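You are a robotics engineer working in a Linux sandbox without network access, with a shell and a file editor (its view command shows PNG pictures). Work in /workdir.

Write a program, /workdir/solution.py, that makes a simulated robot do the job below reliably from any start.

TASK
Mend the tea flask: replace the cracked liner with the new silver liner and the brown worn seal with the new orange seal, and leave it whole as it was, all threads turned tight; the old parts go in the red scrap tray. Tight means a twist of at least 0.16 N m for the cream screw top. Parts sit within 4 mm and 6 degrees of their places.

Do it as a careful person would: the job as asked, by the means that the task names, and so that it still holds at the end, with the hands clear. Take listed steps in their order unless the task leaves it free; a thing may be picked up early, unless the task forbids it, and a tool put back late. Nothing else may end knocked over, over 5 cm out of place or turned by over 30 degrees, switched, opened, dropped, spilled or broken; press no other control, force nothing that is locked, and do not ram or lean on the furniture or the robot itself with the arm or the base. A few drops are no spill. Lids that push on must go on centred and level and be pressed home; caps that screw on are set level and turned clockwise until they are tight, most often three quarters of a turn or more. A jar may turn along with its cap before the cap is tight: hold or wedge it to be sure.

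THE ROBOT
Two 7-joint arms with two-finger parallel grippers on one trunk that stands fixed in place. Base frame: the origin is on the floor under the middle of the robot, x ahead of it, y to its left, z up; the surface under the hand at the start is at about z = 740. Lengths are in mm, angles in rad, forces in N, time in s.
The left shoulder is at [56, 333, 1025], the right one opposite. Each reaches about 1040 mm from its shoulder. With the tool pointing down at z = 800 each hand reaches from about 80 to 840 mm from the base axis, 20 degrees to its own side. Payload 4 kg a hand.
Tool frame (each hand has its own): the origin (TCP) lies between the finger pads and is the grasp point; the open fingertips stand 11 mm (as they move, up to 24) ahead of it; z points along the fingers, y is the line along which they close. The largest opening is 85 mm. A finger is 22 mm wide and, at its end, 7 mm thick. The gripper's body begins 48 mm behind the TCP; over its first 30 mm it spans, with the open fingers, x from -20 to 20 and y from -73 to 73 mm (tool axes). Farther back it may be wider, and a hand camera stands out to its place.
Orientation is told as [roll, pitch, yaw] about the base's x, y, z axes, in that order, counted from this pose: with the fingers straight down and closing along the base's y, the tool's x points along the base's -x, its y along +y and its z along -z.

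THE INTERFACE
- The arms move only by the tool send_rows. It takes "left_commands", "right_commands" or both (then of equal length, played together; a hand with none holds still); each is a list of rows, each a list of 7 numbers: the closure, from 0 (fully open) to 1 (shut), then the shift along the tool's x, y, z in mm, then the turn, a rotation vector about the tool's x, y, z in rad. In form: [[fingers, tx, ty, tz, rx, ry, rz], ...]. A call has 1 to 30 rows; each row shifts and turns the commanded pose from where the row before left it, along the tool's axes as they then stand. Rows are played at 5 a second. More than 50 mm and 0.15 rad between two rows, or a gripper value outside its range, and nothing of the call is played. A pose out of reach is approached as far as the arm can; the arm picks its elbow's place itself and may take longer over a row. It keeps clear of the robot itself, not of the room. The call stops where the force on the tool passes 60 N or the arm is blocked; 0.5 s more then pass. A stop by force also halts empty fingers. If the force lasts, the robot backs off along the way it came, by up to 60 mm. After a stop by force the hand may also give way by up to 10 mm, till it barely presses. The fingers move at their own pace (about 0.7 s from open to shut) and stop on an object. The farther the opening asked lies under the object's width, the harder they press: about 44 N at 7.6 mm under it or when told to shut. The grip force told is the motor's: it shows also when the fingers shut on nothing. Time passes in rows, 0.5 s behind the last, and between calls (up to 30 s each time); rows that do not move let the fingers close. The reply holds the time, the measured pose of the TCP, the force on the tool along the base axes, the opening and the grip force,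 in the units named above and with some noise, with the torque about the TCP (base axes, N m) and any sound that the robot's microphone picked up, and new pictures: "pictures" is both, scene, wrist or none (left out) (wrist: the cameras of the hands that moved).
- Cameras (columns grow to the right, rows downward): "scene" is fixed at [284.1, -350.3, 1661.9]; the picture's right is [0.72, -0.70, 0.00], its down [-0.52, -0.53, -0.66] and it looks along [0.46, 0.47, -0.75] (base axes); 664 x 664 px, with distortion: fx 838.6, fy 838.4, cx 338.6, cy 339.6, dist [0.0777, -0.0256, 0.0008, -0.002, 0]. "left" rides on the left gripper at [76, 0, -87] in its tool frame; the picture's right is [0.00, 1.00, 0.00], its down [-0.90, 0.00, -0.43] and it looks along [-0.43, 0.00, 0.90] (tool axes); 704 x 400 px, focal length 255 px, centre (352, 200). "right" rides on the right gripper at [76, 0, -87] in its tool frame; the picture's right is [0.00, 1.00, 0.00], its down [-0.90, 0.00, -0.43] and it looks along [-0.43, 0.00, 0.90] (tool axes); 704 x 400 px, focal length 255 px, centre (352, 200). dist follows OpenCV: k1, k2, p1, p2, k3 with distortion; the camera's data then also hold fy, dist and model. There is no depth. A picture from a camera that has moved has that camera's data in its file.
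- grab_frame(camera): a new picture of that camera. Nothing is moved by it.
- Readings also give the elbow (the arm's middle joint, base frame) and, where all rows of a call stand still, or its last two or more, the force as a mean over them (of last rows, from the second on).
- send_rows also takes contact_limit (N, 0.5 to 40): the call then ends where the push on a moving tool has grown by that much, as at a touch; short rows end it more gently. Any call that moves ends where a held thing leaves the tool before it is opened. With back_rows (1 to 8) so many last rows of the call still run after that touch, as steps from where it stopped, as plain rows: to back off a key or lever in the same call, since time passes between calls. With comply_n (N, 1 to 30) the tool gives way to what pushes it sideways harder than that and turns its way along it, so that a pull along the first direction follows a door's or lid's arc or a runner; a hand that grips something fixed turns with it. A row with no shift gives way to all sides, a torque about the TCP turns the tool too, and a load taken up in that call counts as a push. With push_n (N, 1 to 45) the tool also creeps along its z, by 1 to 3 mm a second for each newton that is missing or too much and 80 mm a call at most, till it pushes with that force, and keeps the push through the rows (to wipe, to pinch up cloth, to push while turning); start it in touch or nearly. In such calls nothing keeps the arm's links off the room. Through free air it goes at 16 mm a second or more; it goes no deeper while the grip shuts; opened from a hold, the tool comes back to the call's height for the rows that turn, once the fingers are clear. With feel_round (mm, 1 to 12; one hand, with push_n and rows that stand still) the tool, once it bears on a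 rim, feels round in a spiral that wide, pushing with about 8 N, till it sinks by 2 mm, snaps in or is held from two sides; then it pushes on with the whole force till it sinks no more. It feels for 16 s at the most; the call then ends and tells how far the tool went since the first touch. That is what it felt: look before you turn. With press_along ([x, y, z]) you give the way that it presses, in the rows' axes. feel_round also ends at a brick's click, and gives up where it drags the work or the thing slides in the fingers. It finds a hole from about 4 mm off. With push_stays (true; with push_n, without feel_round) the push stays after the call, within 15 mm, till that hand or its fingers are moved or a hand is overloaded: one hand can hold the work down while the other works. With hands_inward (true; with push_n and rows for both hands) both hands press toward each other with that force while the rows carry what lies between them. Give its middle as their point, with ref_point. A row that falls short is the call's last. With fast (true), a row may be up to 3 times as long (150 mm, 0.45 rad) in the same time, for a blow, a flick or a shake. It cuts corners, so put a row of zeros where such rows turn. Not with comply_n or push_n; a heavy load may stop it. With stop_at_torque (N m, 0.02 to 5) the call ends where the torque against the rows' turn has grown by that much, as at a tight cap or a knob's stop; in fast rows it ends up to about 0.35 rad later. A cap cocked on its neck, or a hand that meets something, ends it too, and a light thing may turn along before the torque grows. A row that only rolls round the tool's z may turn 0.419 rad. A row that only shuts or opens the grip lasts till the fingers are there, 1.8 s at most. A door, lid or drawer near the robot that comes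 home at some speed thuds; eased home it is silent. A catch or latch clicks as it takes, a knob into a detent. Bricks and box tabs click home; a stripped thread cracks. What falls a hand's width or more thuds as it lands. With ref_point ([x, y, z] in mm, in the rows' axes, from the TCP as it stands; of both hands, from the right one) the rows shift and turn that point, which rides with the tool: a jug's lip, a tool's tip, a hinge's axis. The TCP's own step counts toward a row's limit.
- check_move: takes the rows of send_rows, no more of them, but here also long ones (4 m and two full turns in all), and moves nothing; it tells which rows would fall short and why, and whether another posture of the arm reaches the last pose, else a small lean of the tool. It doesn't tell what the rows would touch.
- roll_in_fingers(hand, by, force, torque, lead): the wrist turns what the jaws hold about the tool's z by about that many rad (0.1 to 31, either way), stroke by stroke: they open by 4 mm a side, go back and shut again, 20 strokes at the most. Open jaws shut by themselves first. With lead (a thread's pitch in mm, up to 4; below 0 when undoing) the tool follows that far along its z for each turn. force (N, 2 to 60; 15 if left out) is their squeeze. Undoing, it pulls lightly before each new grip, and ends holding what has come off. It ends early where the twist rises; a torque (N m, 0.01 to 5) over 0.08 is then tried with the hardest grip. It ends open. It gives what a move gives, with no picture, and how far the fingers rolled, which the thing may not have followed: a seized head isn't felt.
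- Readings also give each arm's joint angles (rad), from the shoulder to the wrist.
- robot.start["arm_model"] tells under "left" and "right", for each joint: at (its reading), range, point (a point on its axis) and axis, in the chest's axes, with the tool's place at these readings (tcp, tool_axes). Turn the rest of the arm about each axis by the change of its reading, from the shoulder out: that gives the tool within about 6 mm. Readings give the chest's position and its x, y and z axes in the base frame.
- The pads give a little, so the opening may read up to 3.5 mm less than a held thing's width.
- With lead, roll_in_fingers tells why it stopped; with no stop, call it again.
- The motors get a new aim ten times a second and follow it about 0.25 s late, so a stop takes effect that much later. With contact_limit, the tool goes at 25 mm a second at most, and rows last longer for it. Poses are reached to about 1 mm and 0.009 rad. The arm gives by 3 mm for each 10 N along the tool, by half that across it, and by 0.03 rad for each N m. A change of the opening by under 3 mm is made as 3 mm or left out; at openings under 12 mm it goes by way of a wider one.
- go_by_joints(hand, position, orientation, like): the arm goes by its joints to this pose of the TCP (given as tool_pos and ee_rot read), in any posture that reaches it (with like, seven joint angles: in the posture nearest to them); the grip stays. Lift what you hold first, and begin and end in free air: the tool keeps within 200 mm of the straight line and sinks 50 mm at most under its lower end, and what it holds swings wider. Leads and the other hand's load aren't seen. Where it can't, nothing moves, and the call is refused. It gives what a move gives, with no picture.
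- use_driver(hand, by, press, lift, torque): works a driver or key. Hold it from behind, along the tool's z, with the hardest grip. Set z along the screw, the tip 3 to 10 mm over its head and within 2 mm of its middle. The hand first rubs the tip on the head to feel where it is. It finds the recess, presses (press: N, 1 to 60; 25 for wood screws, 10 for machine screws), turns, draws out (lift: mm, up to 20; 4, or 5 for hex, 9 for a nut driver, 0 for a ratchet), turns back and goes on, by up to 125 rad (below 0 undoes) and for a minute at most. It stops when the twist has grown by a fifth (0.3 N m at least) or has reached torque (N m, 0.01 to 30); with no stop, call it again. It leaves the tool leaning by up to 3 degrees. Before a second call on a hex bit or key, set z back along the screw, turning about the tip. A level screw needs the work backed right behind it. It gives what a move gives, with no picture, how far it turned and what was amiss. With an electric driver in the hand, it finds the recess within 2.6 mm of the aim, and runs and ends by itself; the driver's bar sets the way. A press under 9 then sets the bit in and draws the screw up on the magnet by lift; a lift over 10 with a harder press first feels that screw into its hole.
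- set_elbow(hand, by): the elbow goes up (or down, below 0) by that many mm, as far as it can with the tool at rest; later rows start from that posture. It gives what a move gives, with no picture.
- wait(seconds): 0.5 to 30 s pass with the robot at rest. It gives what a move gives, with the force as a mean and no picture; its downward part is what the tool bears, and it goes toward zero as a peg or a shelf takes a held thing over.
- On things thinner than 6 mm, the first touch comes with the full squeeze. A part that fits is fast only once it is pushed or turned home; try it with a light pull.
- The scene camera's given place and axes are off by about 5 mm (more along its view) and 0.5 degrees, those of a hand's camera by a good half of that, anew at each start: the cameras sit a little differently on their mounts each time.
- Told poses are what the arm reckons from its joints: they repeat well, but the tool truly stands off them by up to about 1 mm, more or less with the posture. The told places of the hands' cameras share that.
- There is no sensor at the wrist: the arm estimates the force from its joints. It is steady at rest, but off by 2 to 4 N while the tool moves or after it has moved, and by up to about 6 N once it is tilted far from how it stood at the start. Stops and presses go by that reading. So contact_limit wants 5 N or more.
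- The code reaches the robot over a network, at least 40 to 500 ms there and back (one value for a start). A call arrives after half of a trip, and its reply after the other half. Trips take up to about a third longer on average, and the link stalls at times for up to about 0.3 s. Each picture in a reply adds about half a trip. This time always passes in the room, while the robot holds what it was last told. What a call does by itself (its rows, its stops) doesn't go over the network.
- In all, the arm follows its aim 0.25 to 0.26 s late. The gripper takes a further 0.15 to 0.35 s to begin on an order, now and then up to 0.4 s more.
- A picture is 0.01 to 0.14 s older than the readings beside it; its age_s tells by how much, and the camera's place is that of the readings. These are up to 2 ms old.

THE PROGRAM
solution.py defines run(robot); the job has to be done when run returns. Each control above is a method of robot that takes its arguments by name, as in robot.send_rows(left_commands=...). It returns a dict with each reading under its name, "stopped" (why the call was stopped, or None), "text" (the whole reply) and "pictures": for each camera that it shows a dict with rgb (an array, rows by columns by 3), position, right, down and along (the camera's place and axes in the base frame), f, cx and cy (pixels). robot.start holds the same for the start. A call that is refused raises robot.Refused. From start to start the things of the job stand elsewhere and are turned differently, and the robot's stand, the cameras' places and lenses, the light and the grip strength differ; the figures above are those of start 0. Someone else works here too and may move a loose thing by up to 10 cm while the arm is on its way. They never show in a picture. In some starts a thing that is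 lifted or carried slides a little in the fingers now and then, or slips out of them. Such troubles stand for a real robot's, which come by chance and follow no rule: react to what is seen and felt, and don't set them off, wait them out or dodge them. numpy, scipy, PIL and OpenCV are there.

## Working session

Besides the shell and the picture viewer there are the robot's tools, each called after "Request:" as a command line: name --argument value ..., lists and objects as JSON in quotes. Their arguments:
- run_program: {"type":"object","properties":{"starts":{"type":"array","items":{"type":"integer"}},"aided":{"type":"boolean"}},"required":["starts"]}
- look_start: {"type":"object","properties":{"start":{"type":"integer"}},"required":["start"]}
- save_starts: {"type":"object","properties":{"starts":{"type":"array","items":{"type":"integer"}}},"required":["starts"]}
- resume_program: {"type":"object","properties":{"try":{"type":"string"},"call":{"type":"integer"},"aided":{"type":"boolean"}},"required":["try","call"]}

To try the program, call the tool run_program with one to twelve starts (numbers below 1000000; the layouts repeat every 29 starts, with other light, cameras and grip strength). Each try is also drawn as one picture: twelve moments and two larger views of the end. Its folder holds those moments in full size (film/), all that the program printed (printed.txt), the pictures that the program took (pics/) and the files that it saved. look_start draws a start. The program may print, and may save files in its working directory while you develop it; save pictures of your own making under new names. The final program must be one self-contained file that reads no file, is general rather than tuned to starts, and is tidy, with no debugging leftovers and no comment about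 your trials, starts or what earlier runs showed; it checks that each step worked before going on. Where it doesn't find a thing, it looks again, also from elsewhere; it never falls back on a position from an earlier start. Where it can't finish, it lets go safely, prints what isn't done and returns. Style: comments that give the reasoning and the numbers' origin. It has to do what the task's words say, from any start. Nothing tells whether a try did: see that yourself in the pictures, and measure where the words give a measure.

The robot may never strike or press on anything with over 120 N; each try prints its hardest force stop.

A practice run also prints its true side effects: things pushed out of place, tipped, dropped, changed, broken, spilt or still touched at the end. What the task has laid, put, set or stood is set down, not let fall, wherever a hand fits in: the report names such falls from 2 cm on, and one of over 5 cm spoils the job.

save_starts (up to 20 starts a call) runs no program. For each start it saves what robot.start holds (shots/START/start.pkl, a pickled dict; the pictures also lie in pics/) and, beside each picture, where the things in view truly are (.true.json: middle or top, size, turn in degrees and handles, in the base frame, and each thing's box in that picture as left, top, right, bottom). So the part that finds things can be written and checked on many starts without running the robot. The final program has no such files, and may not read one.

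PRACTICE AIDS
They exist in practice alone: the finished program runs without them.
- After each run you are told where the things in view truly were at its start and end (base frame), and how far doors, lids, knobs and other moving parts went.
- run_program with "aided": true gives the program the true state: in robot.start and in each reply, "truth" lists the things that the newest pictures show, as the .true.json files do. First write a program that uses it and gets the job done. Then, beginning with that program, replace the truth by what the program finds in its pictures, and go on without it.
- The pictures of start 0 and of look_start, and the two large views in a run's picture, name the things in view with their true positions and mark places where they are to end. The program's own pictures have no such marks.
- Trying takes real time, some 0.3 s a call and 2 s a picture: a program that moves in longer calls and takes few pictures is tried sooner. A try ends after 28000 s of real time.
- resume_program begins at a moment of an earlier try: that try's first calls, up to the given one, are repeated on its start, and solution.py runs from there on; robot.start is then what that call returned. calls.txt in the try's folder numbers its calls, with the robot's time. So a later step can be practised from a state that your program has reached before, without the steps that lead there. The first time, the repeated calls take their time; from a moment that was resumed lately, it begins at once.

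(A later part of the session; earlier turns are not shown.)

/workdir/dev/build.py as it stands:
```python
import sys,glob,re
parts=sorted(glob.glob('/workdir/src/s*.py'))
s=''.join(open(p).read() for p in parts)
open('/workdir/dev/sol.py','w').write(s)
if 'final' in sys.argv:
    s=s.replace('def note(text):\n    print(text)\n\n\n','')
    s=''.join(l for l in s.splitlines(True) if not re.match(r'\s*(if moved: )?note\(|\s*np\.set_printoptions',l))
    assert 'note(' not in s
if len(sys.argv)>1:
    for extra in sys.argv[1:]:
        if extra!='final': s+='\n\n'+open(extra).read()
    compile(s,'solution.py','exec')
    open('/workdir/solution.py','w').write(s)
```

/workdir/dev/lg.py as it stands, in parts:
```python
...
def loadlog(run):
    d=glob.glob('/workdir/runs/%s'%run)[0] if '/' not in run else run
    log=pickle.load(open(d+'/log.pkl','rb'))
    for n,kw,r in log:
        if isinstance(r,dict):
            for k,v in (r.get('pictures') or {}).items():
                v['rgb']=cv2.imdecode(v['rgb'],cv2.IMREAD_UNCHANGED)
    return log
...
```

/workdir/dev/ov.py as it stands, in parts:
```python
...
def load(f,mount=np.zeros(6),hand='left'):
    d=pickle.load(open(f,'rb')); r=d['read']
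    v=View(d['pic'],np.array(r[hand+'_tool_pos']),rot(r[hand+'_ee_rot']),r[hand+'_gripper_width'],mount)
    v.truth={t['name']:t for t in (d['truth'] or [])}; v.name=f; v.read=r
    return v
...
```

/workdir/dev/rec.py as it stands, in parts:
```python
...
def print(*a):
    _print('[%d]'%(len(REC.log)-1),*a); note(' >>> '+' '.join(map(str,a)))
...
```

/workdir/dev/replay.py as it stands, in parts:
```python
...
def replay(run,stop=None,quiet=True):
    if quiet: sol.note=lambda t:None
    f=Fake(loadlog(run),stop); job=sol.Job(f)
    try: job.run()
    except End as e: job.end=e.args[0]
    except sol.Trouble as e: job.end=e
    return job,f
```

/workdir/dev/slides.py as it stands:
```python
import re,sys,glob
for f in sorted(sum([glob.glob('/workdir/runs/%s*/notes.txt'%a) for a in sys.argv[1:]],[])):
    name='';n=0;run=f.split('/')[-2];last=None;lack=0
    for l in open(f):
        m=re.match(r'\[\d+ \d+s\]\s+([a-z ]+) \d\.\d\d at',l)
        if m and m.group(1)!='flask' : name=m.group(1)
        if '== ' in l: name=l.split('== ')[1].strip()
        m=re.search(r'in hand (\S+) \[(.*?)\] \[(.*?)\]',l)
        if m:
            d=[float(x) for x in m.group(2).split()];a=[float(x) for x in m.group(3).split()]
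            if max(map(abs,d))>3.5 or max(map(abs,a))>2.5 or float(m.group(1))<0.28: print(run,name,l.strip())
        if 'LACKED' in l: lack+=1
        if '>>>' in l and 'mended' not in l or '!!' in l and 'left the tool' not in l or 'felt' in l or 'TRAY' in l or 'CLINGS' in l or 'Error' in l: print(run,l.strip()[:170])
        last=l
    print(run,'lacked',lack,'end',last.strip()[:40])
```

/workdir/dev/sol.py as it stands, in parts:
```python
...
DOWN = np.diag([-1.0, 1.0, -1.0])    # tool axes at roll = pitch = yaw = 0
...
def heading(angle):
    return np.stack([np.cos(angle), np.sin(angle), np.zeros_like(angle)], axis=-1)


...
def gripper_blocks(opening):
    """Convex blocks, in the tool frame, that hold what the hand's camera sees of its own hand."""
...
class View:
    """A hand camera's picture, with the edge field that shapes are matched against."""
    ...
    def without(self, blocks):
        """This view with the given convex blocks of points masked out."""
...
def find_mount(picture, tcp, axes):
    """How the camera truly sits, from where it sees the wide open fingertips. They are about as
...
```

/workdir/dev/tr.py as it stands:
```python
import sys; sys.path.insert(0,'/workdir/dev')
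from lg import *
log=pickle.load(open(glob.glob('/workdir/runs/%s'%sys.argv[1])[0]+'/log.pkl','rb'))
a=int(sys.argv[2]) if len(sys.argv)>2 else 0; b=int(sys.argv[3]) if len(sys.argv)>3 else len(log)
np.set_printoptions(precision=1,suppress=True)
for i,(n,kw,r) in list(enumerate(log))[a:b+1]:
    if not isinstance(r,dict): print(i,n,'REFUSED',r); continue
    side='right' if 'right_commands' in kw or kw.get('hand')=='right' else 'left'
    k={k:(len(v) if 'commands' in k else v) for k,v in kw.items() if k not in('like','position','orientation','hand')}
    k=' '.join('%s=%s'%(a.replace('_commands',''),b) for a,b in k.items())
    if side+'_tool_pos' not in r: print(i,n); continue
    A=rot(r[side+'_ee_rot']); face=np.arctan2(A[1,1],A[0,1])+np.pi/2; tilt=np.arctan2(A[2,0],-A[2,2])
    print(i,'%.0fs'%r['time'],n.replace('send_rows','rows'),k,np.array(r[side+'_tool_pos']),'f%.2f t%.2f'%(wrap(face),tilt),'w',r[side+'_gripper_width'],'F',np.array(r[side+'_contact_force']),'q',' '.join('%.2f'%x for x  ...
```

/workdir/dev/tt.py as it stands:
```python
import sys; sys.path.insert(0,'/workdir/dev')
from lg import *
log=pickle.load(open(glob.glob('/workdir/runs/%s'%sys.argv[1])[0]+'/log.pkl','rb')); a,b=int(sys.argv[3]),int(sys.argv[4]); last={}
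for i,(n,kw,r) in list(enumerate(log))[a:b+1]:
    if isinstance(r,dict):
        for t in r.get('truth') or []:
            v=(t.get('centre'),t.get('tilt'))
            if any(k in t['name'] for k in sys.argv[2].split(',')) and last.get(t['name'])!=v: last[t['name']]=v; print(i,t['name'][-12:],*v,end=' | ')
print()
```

View /tmp/a.png

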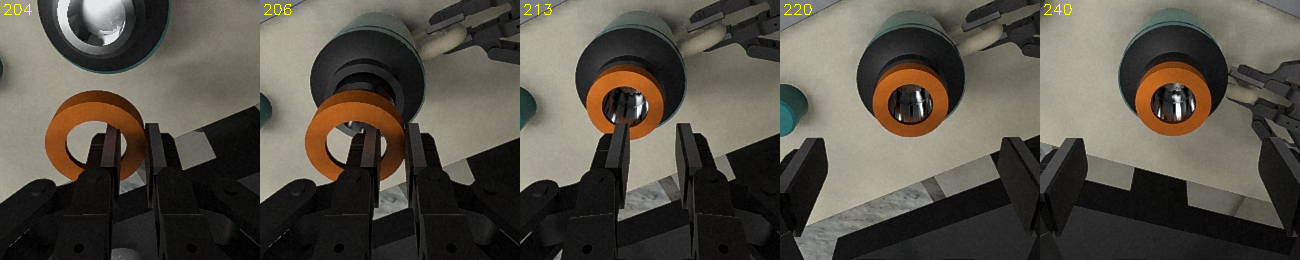

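View /tmp/b.png

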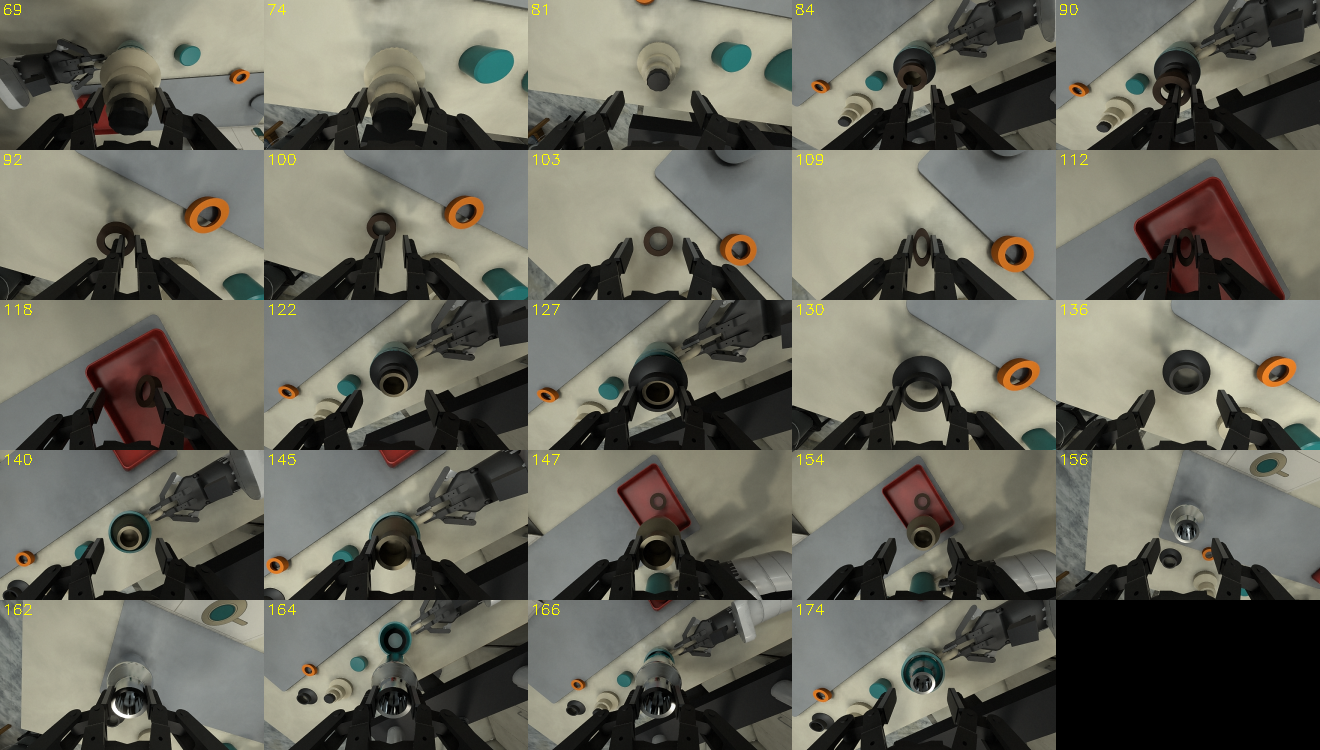

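```bash
cd /workdir; python3 dev/build.py dev/rec.py
```

```text
(no output)
```

Request:
run_program --starts '[113,114,116,117,108]' --aided true

```text
start 113: the program ran to its end; ended at 622 s after 256 calls; force stops 0; side effects: none; picture: runs/047_start113/film.png
truly, at the start (base frame, mm): teal tea flask middle [616.0, 297.0, 811.0], turned -101.0 degrees; new silver liner middle [568.0, 477.0, 829.0], turned -147.0 degrees; new orange seal middle [727.0, 619.0, 756.0], turned 82.0 degrees; teal flask cup middle [621.0, 321.0, 947.0], turned -101.0 degrees; cream screw top middle [621.0, 321.0, 903.0], turned -101.0 degrees; scrap top [668.0, -86.0, 753.0], turned -88.0 degrees
truly, at the end (base frame, mm): teal tea flask middle [616.0, 296.0, 811.0], turned -101.0 degrees; teal flask cup middle [620.0, 319.0, 947.0], turned -92.0 degrees; cream screw top middle [621.0, 320.0, 903.0], turned 78.0 degrees; cracked liner middle [720.0, -106.0, 833.0], turned -93.0 degrees; brown worn seal middle [654.0, -73.0, 760.0], turned -163.0 degrees; scrap top [668.0, -86.0, 753.0], turned -88.0 degrees; grey painted board middle [659.0, 219.0, 744.0], turned -88.0 degrees; flask leaflet middle [888.0, 505.0, 873.0], turned -88.0 degrees
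[255] The flask is mended.

start 114: the program ran to its end; ended at 600 s after 257 calls; force stops 0; side effects: none; picture: runs/047_start114/film.png
truly, at the start (base frame, mm): teal tea flask middle [663.0, 265.0, 811.0], turned -64.0 degrees; new silver liner middle [677.0, 586.0, 829.0], turned -152.0 degrees; new orange seal middle [562.0, 452.0, 756.0], turned 4.0 degrees; teal flask cup middle [652.0, 287.0, 947.0], turned -64.0 degrees; cream screw top middle [652.0, 287.0, 903.0], turned -64.0 degrees; scrap top [719.0, -51.0, 753.0], turned -88.0 degrees
truly, at the end (base frame, mm): teal tea flask middle [664.0, 265.0, 811.0], turned -62.0 degrees; teal flask cup middle [653.0, 286.0, 947.0], turned -74.0 degrees; cream screw top middle [652.0, 286.0, 903.0], turned 116.0 degrees; cracked liner middle [666.0, -35.0, 833.0], turned -91.0 degrees; brown worn seal middle [755.0, -31.0, 760.0], turned -104.0 degrees; scrap top [720.0, -52.0, 753.0], turned -88.0 degrees; grey painted board middle [706.0, 253.0, 744.0], turned -88.0 degrees; flask leaflet middle [931.0, 543.0, 873.0], turned -88.0 degrees
[256] The flask is mended.

start 116: the program ran to its end; ended at 549 s after 238 calls; force stops 0; side effects: none; picture: runs/047_start116/film.png
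truly, at the start (base frame, mm): teal tea flask middle [668.0, 236.0, 811.0], turned -89.0 degrees; new silver liner middle [636.0, 442.0, 829.0], turned 170.0 degrees; new orange seal middle [703.0, 546.0, 756.0], turned -133.0 degrees; teal flask cup middle [668.0, 260.0, 947.0], turned -89.0 degrees; cream screw top middle [668.0, 260.0, 903.0], turned -89.0 degrees; scrap top [699.0, -73.0, 753.0], turned -92.0 degrees
truly, at the end (base frame, mm): teal tea flask middle [669.0, 235.0, 811.0], turned -87.0 degrees; teal flask cup middle [667.0, 259.0, 947.0], turned -87.0 degrees; cream screw top middle [668.0, 259.0, 903.0], turned 93.0 degrees; cracked liner middle [706.0, -58.0, 833.0], turned -96.0 degrees; brown worn seal middle [639.0, -92.0, 760.0], turned 155.0 degrees; scrap top [700.0, -74.0, 753.0], turned -92.0 degrees; grey painted board middle [712.0, 231.0, 744.0], turned -92.0 degrees; flask leaflet middle [960.0, 501.0, 873.0], turned -92.0 degrees
[237] The flask is mended.

start 117: the program ran to its end; ended at 598 s after 281 calls; force stops 0; side effects: none; picture: runs/047_start117/film.png
truly, at the start (base frame, mm): teal tea flask middle [670.0, 5.0, 811.0], turned -95.0 degrees; new silver liner middle [642.0, 198.0, 829.0], turned 149.0 degrees; new orange seal middle [613.0, 302.0, 756.0], turned 157.0 degrees; teal flask cup middle [672.0, 29.0, 947.0], turned -95.0 degrees; cream screw top middle [672.0, 29.0, 903.0], turned -95.0 degrees; scrap top [687.0, -203.0, 753.0], turned -90.0 degrees; grey painted board middle [685.0, 102.0, 744.0], turned -90.0 degrees
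truly, at the end (base frame, mm): teal tea flask middle [671.0, 6.0, 811.0], turned -94.0 degrees; teal flask cup middle [674.0, 31.0, 947.0], turned -99.0 degrees; cream screw top middle [673.0, 30.0, 903.0], turned 85.0 degrees; cracked liner middle [631.0, -190.0, 833.0], turned -101.0 degrees; brown worn seal middle [721.0, -186.0, 760.0], turned -137.0 degrees; scrap top [687.0, -203.0, 753.0], turned -90.0 degrees; grey painted board middle [685.0, 102.0, 744.0], turned -90.0 degrees; red scrap tray middle [687.0, -203.0, 764.0], turned -90.0 degrees
[280] The flask is mended.

start 108: the program ran to its end; ended at 561 s after 256 calls; force stops 0; side effects: none; picture: runs/047_start108/film.png
truly, at the start (base frame, mm): teal tea flask middle [575.0, 36.0, 811.0], turned -106.0 degrees; new silver liner middle [705.0, 423.0, 829.0], turned -55.0 degrees; new orange seal middle [664.0, 260.0, 756.0], turned -93.0 degrees; teal flask cup middle [581.0, 59.0, 947.0], turned -106.0 degrees; cream screw top middle [581.0, 59.0, 903.0], turned -106.0 degrees; scrap top [627.0, -219.0, 753.0], turned -91.0 degrees
truly, at the end (base frame, mm): teal tea flask middle [578.0, 35.0, 811.0], turned -96.0 degrees; teal flask cup middle [582.0, 59.0, 947.0], turned -106.0 degrees; cream screw top middle [581.0, 59.0, 903.0], turned 83.0 degrees; cracked liner middle [571.0, -205.0, 833.0], turned -98.0 degrees; brown worn seal middle [662.0, -208.0, 760.0], turned -122.0 degrees; grey painted board middle [635.0, 86.0, 744.0], turned -91.0 degrees; red scrap tray middle [628.0, -220.0, 764.0], turned -91.0 degrees
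[255] The flask is mended.
```

```bash
cd /workdir; cp dev/final_v1.py solution.py; python3 dev/slides.py 047; grep -A22 "fit the new seal" runs/047_start116/notes.txt | cut -c1-130; grep -A16 "scrap the worn" runs/047_start114/notes.txt | cut -c1-130; python3 dev/tt.py 047_start114 "worn,red scrap" 80 135
```

```text
047_start108 lacked 0 end [255 560s] >>> The flask is mended.
047_start113 lacked 0 end [255 619s] >>> The flask is mended.
047_start114 lacked 0 end [256 598s] >>> The flask is mended.
047_start116 lacked 0 end [237 547s] >>> The flask is mended.
047_start117 [82 216s]   CLINGS
047_start117 [94 230s]   CLINGS
047_start117 lacked 0 end [280 596s] >>> The flask is mended.
[148 344s]== fit the new seal
[151 350s]   new seal 0.87 at [702.2 546.2 749.1] [ 0. -0.  1.]
[156 357s]   in hand 0.70 [ 0.6 -0.3 -0.8] [-0.3  0.3]
[158 362s]   in hand 0.81 [ 0.3 -0.1 -0.5] [-0.9  0.7]
[158 362s]   flask 0.80 at [478.2 119.7 739.9] [ 0. -0.  1.]
[158 362s]   mouth [ 0.9 -1.4  6.2] 0.71
[160 365s]   in hand 0.76 [ 0.2 -0.  -1. ] [-0.2  0.6]
[163 370s]   landed True [-0.3  0.4  2.9]
[167 374s]   flask 0.63 at [478.9 118.8 740.2] [-0.  0.  1.]
[167 374s]   new seal 0.86 at [478.8 117.8 897.2] [0. 0. 1.]
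[167 374s]   off [-0.1 -1.1  0.9] lean 0.2
[171 380s]   pressed [ 1.6 -0.2  0.3]
[174 383s]   flask 0.69 at [478.8 119.1 740.1] [-0. -0.  1.]
[174 383s]   new seal 0.86 at [479.  117.7 897.6] [-0. -0.  1.]
[174 383s]   off [ 0.2 -1.4  1.5] lean 0.3
[174 383s]== screw the top on tight
[174 383s]   off [ -15.7  363.6 -111.9] lean 0.2
[176 387s]   screw top 0.48 at [463.2 482.1 740.1] [0. 0. 1.]
[181 395s]   in hand 0.48 [-0.5 -0.2 -0.4] [-0.4 -0. ]
[183 400s]   in hand 0.47 [ 0.9  0.2 -0.7] [-0.4 -0.2]
[183 400s]   flask 0.88 at [478.3 119.5 739.5] [ 0. -0.  1.]
[185 403s]   in hand 0.48 [ 1.   0.4 -0.6] [-0.5 -0.1]
[188 410s]   landed True [ 1.9 -1.   9.8]
[64 195s]== scrap the worn seal
[67 202s]   flask 0.72 at [475.5  81.6 740.4] [0. 0. 1.]
[67 202s]   worn seal 0.70 at [475.7  81.5 896.7] [ 0. -0.  1.]
[72 208s]   in hand 0.66 [-0.4 -0.2 -0.5] [-0.1  0.8]
[74 215s]   in hand 0.74 [-0.1 -0.3 -0.5] [0.4 0.7]
[77 220s]   landed True [ 0.3 -0.2  1. ]
[81 224s]   worn seal 0.84 at [474.5 553.1 740.1] [0. 0. 1.]
[84 228s]   worn seal 0.88 at [474.4 552.8 740.1] [0. 0. 1.]
[94 248s]   landed True [ 0.6 -0.1 -0.1]
[97 251s]   worn seal 0.75 at [754.2 -30.  753.1] [-0. -0.  1.]
[97 251s]== take the collar off
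[100 257s]   flask 0.77 at [475.6  81.5 740.5] [0. 0. 1.]
[100 257s]   collar 0.67 at [475.9  81.8 865.7] [0. 0. 1.]
[105 264s]   in hand 0.79 [ 0.3 -0.1  0.1] [-0.2 -0. ]
[107 271s]   in hand 0.81 [ 0.6  0.1 -0.3] [-0.  -0.1]
[110 277s]   landed True [ 0.5 -0.1  0.9]
[113 279s]   collar 0.85 at [475.6 575.4 740.4] [0. 0. 1.]
80 wn worn seal [475.0, 553.0, 747.0] 0 | 80 d scrap tray [719.0, -51.0, 764.0] 0 | 87 wn worn seal [475.0, 552.0, 747.0] 0 | 88 wn worn seal [475.0, 552.0, 766.0] 0 | 90 wn worn seal [755.0, -31.0, 780.0] 0 | 91 wn worn seal [755.0, -31.0, 781.0] 0 | 93 wn worn seal [755.0, -31.0, 760.0] 0 | 93 d scrap tray [720.0, -52.0, 764.0] 0 | 
```

```bash
cd /workdir; python3 - <<'E'
import cv2,numpy as np,json
a=[cv2.imread('/workdir/runs/046_start114/pics/%03d_left.png'%n)[60:400,132:572] for n in (112,118,147)]
im=np.hstack(a); im=(255*(im/255.)**0.6).astype(np.uint8)
cv2.imwrite('/tmp/a.png',im)
for n in (112,118): print(json.load(open('/workdir/runs/046_start114/pics/%03d_left.json'%n)))
E
sed -n 88,103p runs/046_start114/calls.txt | tr '\n' ';'; python3 dev/tr.py 047_start117 72 108 | cut -c1-105; python3 dev/tt.py 047_start117 worn 72 110; cat dev/handles.py
```

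```text
{'position': [787.4, -47.5, 910.8], 'right': [-0.4621, -0.8868, 0.0006], 'down': [-0.8862, 0.4619, 0.0368], 'along': [-0.0329, 0.0165, -0.9993], 'f': 254.9, 'cx': 352.0, 'cy': 200.0, 'age_s': 0.044}
{'position': [787.9, -48.6, 928.1], 'right': [-0.4596, -0.8881, -0.0033], 'down': [-0.8874, 0.4591, 0.0413], 'along': [-0.0351, 0.022, -0.9991], 'f': 254.9, 'cx': 352.0, 'cy': 200.0, 'age_s': 0.049}
88 235.1 s send_rows;89 235.3 s grab_frame;90 242.1 s send_rows;91 242.3 s grab_frame;92 243.9 s send_rows;93 245.8 s send_rows;94 247.4 s send_rows;95 248.9 s send_rows;96 250.4 s send_rows;97 250.6 s grab_frame;98 252.1 s send_rows;99 256.4 s send_rows;100 256.6 s grab_frame;101 258.2 s send_rows;102 259.9 s send_rows;103 262.0 s send_rows;72 grab_frame
73 206s rows left=18 [613.3 421.3 800.9] f0.19 t0.01 w 14.0 F [ 0.4 -0.8  0.5] q 0.03 0.85 0.36 1.42 -0.3
74 grab_frame
75 208s rows left=2 [613.6 421.2 801.2] f0.20 t-0.01 w 14.0 F [-0.2 -0.3  0.3] q 0.04 0.86 0.37 1.40 -0.3
76 210s rows left=12 contact_limit=6.0 [613.4 421.9 780.7] f0.20 t-0.00 w 14.0 F [-1.   0.2  1.5] q 0.02 
77 211s rows left=14 contact_limit=6.0 [613.4 421.7 780.7] f0.20 t-0.00 w 14.0 F [-0.2  0.2  1.6] q 0.02 
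78 212s rows left=1 [613.4 421.7 780.7] f0.20 t-0.00 w 24.1 F [0.  0.3 1. ] q 0.02 0.89 0.35 1.41 -0.35 0
79 213s rows left=2 [613.9 421.9 780.1] f0.20 t-0.00 w 24.5 F [-0.7  1.6  5.3] q 0.02 0.89 0.35 1.41 -0.3
80 215s rows left=5 [613.3 420.6 819.1] f0.20 t-0.00 w 24.1 F [0.  1.1 0. ] q 0.04 0.83 0.36 1.39 -0.32 0
81 grab_frame
82 216s rows left=1 [613.3 420.6 818.9] f0.20 t-0.00 w 14.0 F [0.  1.1 0.1] q 0.04 0.83 0.36 1.39 -0.32 0
83 218s rows left=4 [613.6 421.3 838.7] f0.20 t-0.00 w 14.0 F [ 0.1 -0.7 -0.3] q 0.04 0.81 0.37 1.37 -0.3
84 grab_frame
85 220s rows left=5 [612.6 420.7 799.8] f0.20 t-0.01 w 14.0 F [0.1 0.  0.2] q 0.02 0.86 0.34 1.40 -0.33 0
86 grab_frame
87 221s rows left=2 [613.5 421.1 800.3] f0.19 t0.00 w 14.0 F [-0.2  0.4  0.1] q 0.02 0.86 0.34 1.41 -0.33
88 223s rows left=12 contact_limit=6.0 [612.9 420.6 780.5] f0.19 t0.00 w 14.0 F [-0.3 -0.3  1.4] q 0.02 0
89 225s rows left=14 contact_limit=6.0 [613.1 420.5 780.5] f0.20 t-0.00 w 14.0 F [1.5 0.8 2.6] q 0.02 0.8
90 226s rows left=1 [613.1 420.5 780.4] f0.20 t-0.00 w 24.1 F [1.8 0.8 2.1] q 0.02 0.89 0.34 1.41 -0.33 0
91 227s rows left=2 [613.4 420.9 779.9] f0.20 t-0.00 w 24.1 F [-0.4 -0.3  7.6] q 0.02 0.89 0.34 1.42 -0.3
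92 228s rows left=5 [613.3 421.  818.8] f0.20 t-0.01 w 24.1 F [-0.1  0.4  0.3] q 0.02 0.83 0.34 1.39 -0.3
93 grab_frame
94 230s rows left=1 [613.3 421.  818.5] f0.20 t-0.01 w 14.0 F [-0.2  0.4  0.5] q 0.02 0.83 0.34 1.39 -0.3
95 231s rows left=4 [613.2 421.5 839.8] f0.20 t-0.01 w 14.0 F [ 0.2 -0.8  0.9] q 0.02 0.81 0.35 1.37 -0.3
96 grab_frame
97 234s rows left=5 [613.2 421.4 799.1] f0.20 t0.00 w 14.0 F [-1.1  0.4  0.6] q 0.02 0.86 0.34 1.41 -0.31
98 grab_frame
99 235s rows left=2 [612.9 420.7 799.8] f0.20 t-0.00 w 14.0 F [0.  0.8 1.2] q 0.02 0.86 0.33 1.40 -0.31 0
100 237s rows left=11 contact_limit=6.0 [612.8 420.6 780.4] f0.20 t-0.00 w 14.0 F [-1.2 -1.1  1.1] q 0.01
101 238s rows left=14 contact_limit=6.0 [613.  420.5 780.4] f0.20 t-0.00 w 14.0 F [-0.4 -0.8  1.2] q 0.01
102 239s rows left=1 [613.  420.5 780.4] f0.19 t-0.00 w 24.1 F [-0.5 -0.9  0.4] q 0.01 0.89 0.32 1.42 -0.
103 240s rows left=2 [613.6 421.1 775.5] f0.19 t-0.01 w 24.1 F [ 0.2 -0.2  0.7] q 0.01 0.90 0.31 1.41 -0.
104 242s rows left=5 [613.3 421.  822.5] f0.19 t-0.01 w 24.1 F [-0.5  0.   0.2] q 0.01 0.83 0.33 1.38 -0.
105 grab_frame
106 244s rows left=1 [613.3 421.  822.5] f0.19 t-0.01 w 65.9 F [-0.5  0.   0.2] q 0.01 0.83 0.33 1.38 -0.
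107 247s rows left=15 [608.5 442.  815.8] f0.80 t0.61 w 65.9 F [0.6 0.4 0. ] q 0.52 0.81 0.73 1.95 -0.50 
108 grab_frame
72 wn worn seal [470.0, 83.0, 923.0] 1 | 73 wn worn seal [610.0, 439.0, 776.0] 1 | 74 wn worn seal [610.0, 439.0, 777.0] 1 | 75 wn worn seal [609.0, 439.0, 777.0] 1 | 76 wn worn seal [609.0, 440.0, 756.0] 1 | 78 wn worn seal [608.0, 445.0, 757.0] 1 | 79 wn worn seal [609.0, 445.0, 756.0] 0 | 80 wn worn seal [609.0, 444.0, 795.0] 0 | 82 wn worn seal [609.0, 439.0, 794.0] 1 | 83 wn worn seal [610.0, 439.0, 814.0] 1 | 85 wn worn seal [609.0, 439.0, 775.0] 0 | 86 wn worn seal [609.0, 438.0, 776.0] 0 | 87 wn worn seal [610.0, 439.0, 776.0] 0 | 88 wn worn seal [609.0, 439.0, 756.0] 0 | 90 wn worn seal [608.0, 444.0, 756.0] 0 | 91 wn worn seal [609.0, 444.0, 756.0] 0 | 92 wn worn seal [609.0, 444.0, 795.0] 0 | 94 wn worn seal [609.0, 439.0, 794.0] 0 | 95 wn worn seal [609.0, 439.0, 815.0] 0 | 97 wn worn seal [609.0, 440.0, 775.0] 1 | 99 wn worn seal [609.0, 439.0, 775.0] 0 | 100 wn worn seal [609.0, 439.0, 756.0] 0 | 102 wn worn seal [608.0, 444.0, 756.0] 0 | 103 wn worn seal [609.0, 443.0, 756.0] 0 | 
import sys,re; sys.path.insert(0,'/workdir/dev')
from lg import *
f=lambda s:np.array([float(x) for x in s.split()])
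def curves(views,shape,foot,b0):
    out=[]
    for angle in b0+np.radians(np.arange(0.0,360,2)):
        corners = [r * heading(angle) + h * UP for r, h in HANDLE]
        middle, tangents = joined(segment(a, b, 3.0) for a, b in zip(corners, corners[1:]))
        sums = np.zeros((2, 1))
        for view in views:
            aside = np.cross(tangents, foot + middle - view.eye)
            aside *= HANDLE_RADIUS / (np.linalg.norm(aside, axis=1, keepdims=True) + 1e-9)
            points = np.vstack([middle + aside, middle - aside])
            shown = ~shape.hides(points, view.eye - foot)
            sums += shown.mean() * np.array(view.agreement(foot + points[shown], np.vstack([tangents] * 2)[shown]))
        out.append(sums[:,0])
    return np.array(out)
R=[]
runs=sorted(sum([glob.glob('/workdir/runs/%s*'%a) for a in sys.argv[2:]],[]))
for d in runs[int(sys.argv[1])::2]:
    log=loadlog(d)
    if len(log)<100: continue
    step=None;want=[]
    for l in open(d+'/notes.txt'):
        if '== ' in l: step=l.split('== ')[1].strip()
        m=re.match(r'\[(\d+) \d+s\]\s+flask (\d\.\d\d) at \[(.*?)\]',l)
        if m and step in('find the things','take the cup off','get hold of the flask','stand the flask back','put the cup on'): want.append((int(m.group(1)),step,f(m.group(3))))
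    V=views(log,only=[w[0] for w in want]+list(range(12)))
    for k,(i,step,foot) in enumerate(want):
        vs=[v for v in V if (v.call<=i if step=='find the things' else v.call==i)]
        if not vs or 'teal tea flask' not in vs[-1].truth: continue
        shape=BODY.plus(TOP,112)
        if step in('find the things','take the cup off') or k==len(want)-1: shape=shape.plus(CUP,175)
        if vs[-1].read['left_gripper_width']<70: continue
        R.append((d[-11:],i,step,curves(vs,shape,foot,np.radians(vs[-1].truth['teal tea flask']['yaw']))))
pickle.dump(R,open('/tmp/handles%s.pkl'%sys.argv[1],'wb'))
```

View /tmp/a.png

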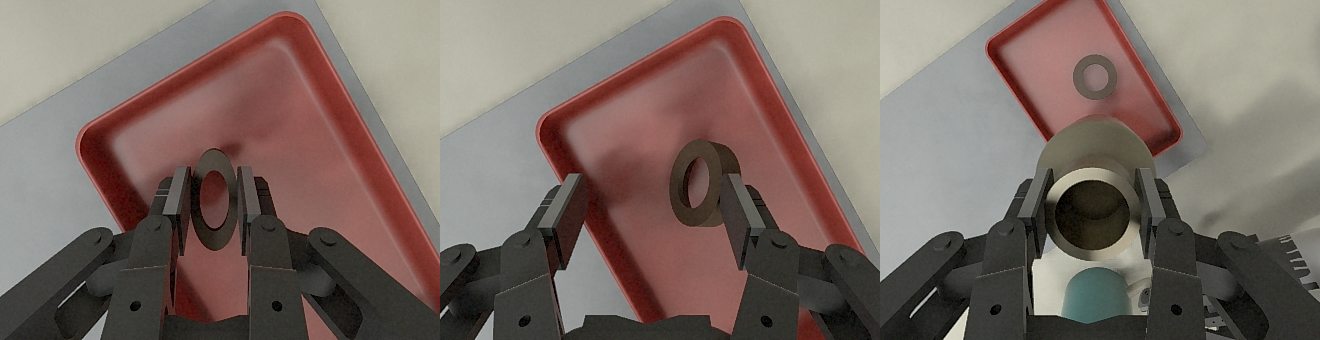

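```bash
cd /workdir; cat dev/layouts.py | head -40; cat dev/replay.py | head -60; ls shots | tr '\n' ' '; python3 - <<'E'
import json,glob,numpy as np
for s in range(29):
    fs=glob.glob(f'/workdir/shots/{s}/pics/*.true.json') or glob.glob(f'/workdir/shots/{s}/*.true.json')
    d={}
    for f in fs:
        j=json.load(open(f)); j=j if isinstance(j,list) else j.get('things',j)
        for t in j: d[t['name']]=t
    if s==0: print(list(d), d.get('new silver liner'))
    g=lambda n:(' '.join('%4d'%x for x in (d[n].get('centre') or d[n].get('top'))[:2])+' %4d'%d[n]['yaw']) if n in d else '      -       '
    print('%2d'%s,'|'.join(g(n) for n in ('grey painted board','teal tea flask','new silver liner','new orange seal','red scrap tray','flask leaflet')))
E
```

```text
import json,glob,numpy as np,cv2,math,pickle
def layout(k):
    T={}
    for f in glob.glob(f'/workdir/shots/{k}/pics/*.true.json'):
        for t in json.load(open(f))['things']: T[t['name']]=t
    return T
if __name__=='__main__':
    S=0.28
    tiles=[]
    for k in range(29):
        T=layout(k); im=np.full((200,330,3),255,np.uint8)
        def P(x,y): return (int((750-y)*S),int((950-x)*S))
        for n,t in T.items():
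            c=t.get('centre',t.get('top')); a=math.radians(t['yaw']); s=t['size']
            col={'scrap':(0,0,255),'new orange seal':(0,140,255),'new silver liner':(120,120,120)}.get(n,(120,120,0))
            if n in('scrap','teal tea flask') or t.get('tilt',0)>10:
                pts=[P(c[0]+math.cos(a)*i*s[0]/2-math.sin(a)*j*s[1]/2,c[1]+math.sin(a)*i*s[0]/2+math.cos(a)*j*s[1]/2) for i,j in((1,1),(1,-1),(-1,-1),(-1,1))]
                cv2.polylines(im,[np.array(pts)],True,col,1)
            else: cv2.circle(im,P(*c[:2]),int(s[0]/2*S),col,1)
        cv2.circle(im,P(420,80),3,(0,0,0),-1)
        cv2.line(im,P(290,750),P(290,-400),(0,0,0))
        cv2.putText(im,str(k),(3,15),0,0.5,(0,0,0)); cv2.rectangle(im,(0,0),(329,199),(0,0,0))
        tiles.append(im)
        f=T.get('teal flask cup');l=T.get('new silver liner');se=T.get('new orange seal');tr=T.get('scrap')
        st=pickle.load(open(f'/workdir/shots/{k}/start.pkl','rb'))
        print(k,f and f['centre'][:2],T.get('teal tea flask',{}).get('yaw'),'L',l and (l['centre'],l['tilt'],l['yaw'],l['size']),'S',se and se['centre'],'T',tr and (tr['top'],tr['yaw']),sorted(set(T)-{'teal flask cup','new silver liner','new orange seal','scrap','teal tea flask','cream screw top'}), st['left_tool_pos'],st['right_tool_pos'])
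    tiles.append(np.full((200,330,3),255,np.uint8))
    M=np.vstack([np.hstack(tiles[i*5:i*5+5]) for i in range(6)])
    cv2.imwrite('/tmp/lay.png',M)
"""Replay a log through the current code: the robot answers with the logged replies as long as the call names agree."""
import sys; sys.path.insert(0,'/workdir/dev')
from lg import *
import sol
class End(BaseException): pass
class Fake:
    Refused=type('Refused',(Exception,),{})
    def __init__(s,log,stop=None): s.log=log; s.i=0; s.start=log[0][2]; s.stop=stop or len(log)-1; s.truth={}
    def __getattr__(s,name):
        def call(**kw):
            s.i+=1
            if s.i>s.stop: raise End((name,kw))
            n,k,r=s.log[s.i]
            if n!=name: raise End('diverged at %d: %s vs %s'%(s.i,name,n))
            if not isinstance(r,dict): raise s.Refused(str(r))
            for t in r.get('truth') or []: s.truth[t['name']]=t
            return r
        return call
def replay(run,stop=None,quiet=True):
    if quiet: sol.note=lambda t:None
    f=Fake(loadlog(run),stop); job=sol.Job(f)
    try: job.run()
    except End as e: job.end=e.args[0]
    except sol.Trouble as e: job.end=e
    return job,f
0 1 10 11 12 13 14 15 16 17 18 19 2 20 21 22 23 24 25 26 27 28 3 38 4 41 42 43 44 45 46 47 48 49 5 50 51 52 53 54 55 56 57 58 59 6 7 8 9 ['teal tea flask', 'new silver liner', 'new orange seal', 'teal flask cup', 'cream screw top', 'scrap'] {'name': 'new silver liner', 'centre': [636.0, 442.0, 829.0], 'size': [76.0, 76.0, 160.0], 'yaw': 170.0, 'tilt': 0, 'foot_top_z': [749.0, 909.0], 'box': [389, 214, 440, 292]}
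 0       -       | 668  236  -89| 636  442  170| 703  546 -133|      -       |      -       
 1       -       | 670    5  -95| 642  198  149| 613  302  157|      -       |      -       
 2       -       | 685  347 -100| 555  404   47| 505  618  -29| 634  -14  -90|      -       
 3       -       | 611  104  -40| 375  359   90| 682  299    4|      -       |      -       
 4       -       | 647   18  -43| 647  314 -143| 677  183  -41|      -       |      -       
 5       -       | 682  256  -65| 757  464 -121| 643  478  -73|      -       |      -       
 6       -       | 680  158  -49| 712  350   55| 712  503  -88|      -       |      -       
 7       -       | 717  197  -50| 484  454   95| 758  425  -21|      -       |      -       
 8       -       | 599  168 -113| 592  629  -81| 644  501   96| 613  -69  -94|      -       
 9       -       | 593  405 -125| 396  595  -88| 632  597 -102| 671  193   78|      -       
10       -       | 586  155 -117| 593  357  -57| 588  472   20|      -       |      -       
11       -       | 662  163  -71| 625  360  -14| 533  344 -107|      -       |      -       
12       -       | 599  173  -98| 717  460 -176| 613  357   46|      -       |      -       
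13       -       | 723  389  -54| 772  611 -140| 589  490  -36|      -       |      -       
14       -       | 670   77 -103| 765  330    2| 659  432  -47|      -       |      -       
15       -       | 653  339  -66| 729  569  176| 629  548   34| 609  -98  -95|      -       
16       -       | 708  126  -96| 640  293   72| 738  274  -63| 705 -103  -90|      -       
17       -       | 683  232  -91| 605  419  -79| 729  422   25|      -       |      -       
18       -       | 613  306  -48| 716  576   -6| 604  608 -164|      -       |      -       
19       -       | 688  123 -109| 688  292   40| 546  501 -167|      -       |      -       
20       -       | 683  247  -53| 639  512  -62| 647  383 -100|      -       |      -       
21       -       | 575   36 -106| 705  423  -55| 664  260  -93| 627 -220  -91|      -       
22       -       | 689  274  -68| 784  482  150| 609  462  117|      -       |      -       
23       -       | 558  185 -123| 620  379 -141| 438  383   70|      -       |      -       
24       -       | 651  303 -108| 732  557   82| 558  439 -100|      -       |      -       
25       -       | 695  323  -60| 743  529  172| 584  523  -92|      -       |      -       
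26       -       | 616  297 -101| 568  477 -147| 727  619   82|      -       |      -       
27       -       | 663  265  -64| 677  586 -152| 562  452    4|      -       |      -       
28       -       | 711  105  -66| 752  313  -67| 657  468   82| 693  -89  -93|      -       
```

```bash
cd /workdir; python3 dev/build.py; cat > dev/benches.py <<'E'
import sys,glob,pickle; sys.path.insert(0,'/workdir/dev')
import replay as R, sol, numpy as np
sol.note=lambda t:None
out={}
for d in sorted(glob.glob('/workdir/runs/0[34]*/log.pkl'))[::-1]:
    run=d.split('/')[-2]; k=int(run.split('start')[-1].split('_')[0])%29
    if k in out: continue
    log=pickle.load(open(d,'rb'))
    if len(log)<100 or log[2][0]!='go_by_joints': continue
    del log
    try:
        job,f=R.replay(run,13)
        b=job.bench
        out[k]=dict(board=(b.board.centre,b.board.yaw,b.board.size),tray=(b.tray.centre,b.tray.yaw,b.tray.size),near=b.near,left=b.left,
            flask=(job.flask.foot,job.flask.handle),liner=(job.new_liner.foot,job.new_liner.axis),seal=job.new_seal.foot,true_handle=f.truth['teal tea flask']['yaw'])
        uv=lambda p:'%4.0f %4.0f'%((p-b.board.centre)@sol.heading(b.board.yaw),(p-b.board.centre)@sol.heading(b.board.yaw+np.pi/2))
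        print('%2d'%k,run,'board %.0f %.0f %.0f'%(*b.board.centre[:2],np.degrees(b.board.yaw)),'near %.0f left %.0f'%(b.near,b.left),'| flask',uv(job.flask.foot),'err %.0f'%(np.degrees(job.flask.handle)-out[k]['true_handle']),'| liner',uv(job.new_liner.middle),'| seal',uv(job.new_seal.foot),'| tray',uv(b.tray.centre),flush=True)
    except Exception as e: print(run,repr(e))
pickle.dump(out,open('/workdir/dev/benches.pkl','wb'))
E
timeout 570 python3 dev/benches.py 2>&1 | sort -n
```

```text
 0 047_start116 board 710 230 -2 near 284 left 836 | flask  -45   28 err 1 | liner  -84  209 | seal  -22  315 | tray   -4 -305
 1 047_start117 board 685 115 0 near 277 left 735 | flask  -12  -86 err 1 | liner  -42   83 | seal  -70  189 | tray   -3 -320
 2 034_start2 board 630 290 0 near 230 left 884 | flask   59   80 err 0 | liner  -75  114 | seal -124  329 | tray    2 -305
 3 043_start90 board 620 75 -0 near 178 left 687 | flask  -27   44 err 0 | liner -247  282 | seal   61  225 | tray   -2 -310
 4 038_start33 board 650 110 0 near 230 left 738 | flask  -22  -75 err 0 | liner   -2  203 | seal   27   73 | tray    2 -305
 5 038_start34 board 720 145 -0 near 280 left 737 | flask  -49  132 err 1 | liner   35  320 | seal  -80  333 | tray  -29 -110
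 6 034_start6 board 655 120 0 near 229 left 736 | flask    9   58 err 1 | liner   58  231 | seal   58  384 | tray   -3 -305
 7 044_start94 board 735 160 -2 near 329 left 786 | flask  -34   54 err 0 | liner -258  284 | seal   18  266 | tray    3 -305
 8 038_start37 board 640 235 -4 near 230 left 838 | flask  -26  -47 err 1 | liner  -77  390 | seal  -15  267 | tray   -1 -306
 9 043_start96 board 665 300 2 near 229 left 884 | flask  -55  127 err 1 | liner -256  306 | seal  -23  296 | tray    0 -110
10 034_start10 board 660 190 -1 near 230 left 790 | flask  -62  -14 err 1 | liner  -69  167 | seal  -76  283 | tray    5 -310
11 038_start40 board 690 85 4 near 278 left 686 | flask  -27  103 err 1 | liner  -43  279 | seal -136  271 | tray    0 -316
12 040_start41 board 655 120 0 near 231 left 736 | flask  -53   78 err 0 | liner   64  339 | seal  -43  237 | tray    2 -305
13 044_start13 board 675 250 -6 near 278 left 835 | flask   15  160 err 0 | liner   56  366 | seal -114  227 | tray   -1 -302
14 040_start43 board 745 160 2 near 329 left 734 | flask  -70  -58 err -1 | liner   26  169 | seal  -77  275 | tray    2 -305
15 040_start44 board 640 205 -6 near 227 left 785 | flask  -12  156 err 0 | liner   55  371 | seal  -43  342 | tray   -1 -306
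16 040_start45 board 705 200 0 near 279 left 836 | flask    5  -51 err -0 | liner  -63   92 | seal   35   72 | tray   -3 -305
17 040_start46 board 645 215 -0 near 231 left 835 | flask   37   42 err 1 | liner  -43  204 | seal   81  207 | tray    3 -305
18 040_start47 board 675 210 1 near 37 left 786 | flask  -77  114 err 2 | liner   45  364 | seal  -64  398 | tray   -0 -305
19 040_start48 board 670 385 2 near 278 left 837 | flask   15 -240 err -1 | liner   14  -94 | seal -119  121 | tray    5 -466
20 040_start49 board 650 220 0 near 12 left 1118 | flask   17   46 err 1 | liner  -11  292 | seal   -4  162 | tray    2 -305
21 047_start108 board 635 85 -2 near 231 left 735 | flask  -54  -27 err 10 | liner   61  339 | seal   23  175 | tray   -2 -310
22 040_start51 board 740 210 2 near 332 left 786 | flask  -56   88 err 0 | liner   52  273 | seal -124  256 | tray    2 -305
23 042_start52 board 575 55 -0 near -63 left 953 | flask   -5  150 err -1 | liner   43  323 | seal -139  326 | tray    3 -315
24 042_start53 board 660 215 -6 near 279 left 785 | flask  -11  110 err 0 | liner   41  347 | seal -123  212 | tray   -1 -306
25 042_start54 board 695 220 -3 near 279 left 785 | flask  -18  123 err 0 | liner   32  311 | seal -126  297 | tray    1 -305
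26 047_start113 board 660 215 2 near 22 left 1113 | flask  -37  106 err 1 | liner  -86  265 | seal   76  402 | tray   -3 -305
27 047_start114 board 705 255 2 near 279 left 885 | flask  -52   34 err 2 | liner  -14  332 | seal -135  202 | tray    2 -305
28 042_start57 board 710 215 -3 near 330 left 836 | flask   -5  -87 err 2 | liner   35  102 | seal  -68  251 | tray   -4 -306
```

```bash
cd /workdir; cat > dev/surv.py <<'E'
import sys,glob,pickle; sys.path.insert(0,'/workdir/dev')
import replay as R, sol, numpy as np, cv2
from sol import *
sol.note=lambda t:None
def survey_views(run):
    log=R.loadlog(run)[:12]
    shots=[]; cur=log[0][2]
    for n,k,r in log:
        if 'left_tool_pos' in r and n!='grab_frame': cur=r
        if (r.get('pictures') or {}).get('left') and len(shots)<4:
            A=Rotation.from_euler('xyz',cur['left_ee_rot']).as_matrix()@DOWN
            shots.append((r['pictures']['left'],np.array(cur['left_tool_pos']),A,cur['left_gripper_width']))
    truth={t['name']:t for n,k,r in log for t in (r.get('truth') or [])}
    return shots,truth
def mkviews(shots):
    mount=np.median([find_mount(*s[:3]) for s in shots],axis=0)
    return [View(s[0],mount).without(s[1]+gripper_blocks(s[3])@s[2].T) for s in shots]
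if __name__=='__main__':
    rows=[]
    for run in sys.argv[1:]:
        shots,truth=survey_views(run)
        rows.append(np.hstack([cv2.resize(s[0]['rgb'][...,::-1],(440,250),interpolation=cv2.INTER_AREA) for s in shots[1:]]))
    cv2.imwrite('/tmp/a.png',np.vstack(rows))
E
python3 dev/surv.py 047_start113 042_start52 040_start48 047_start108
```

```text
(no output)
```

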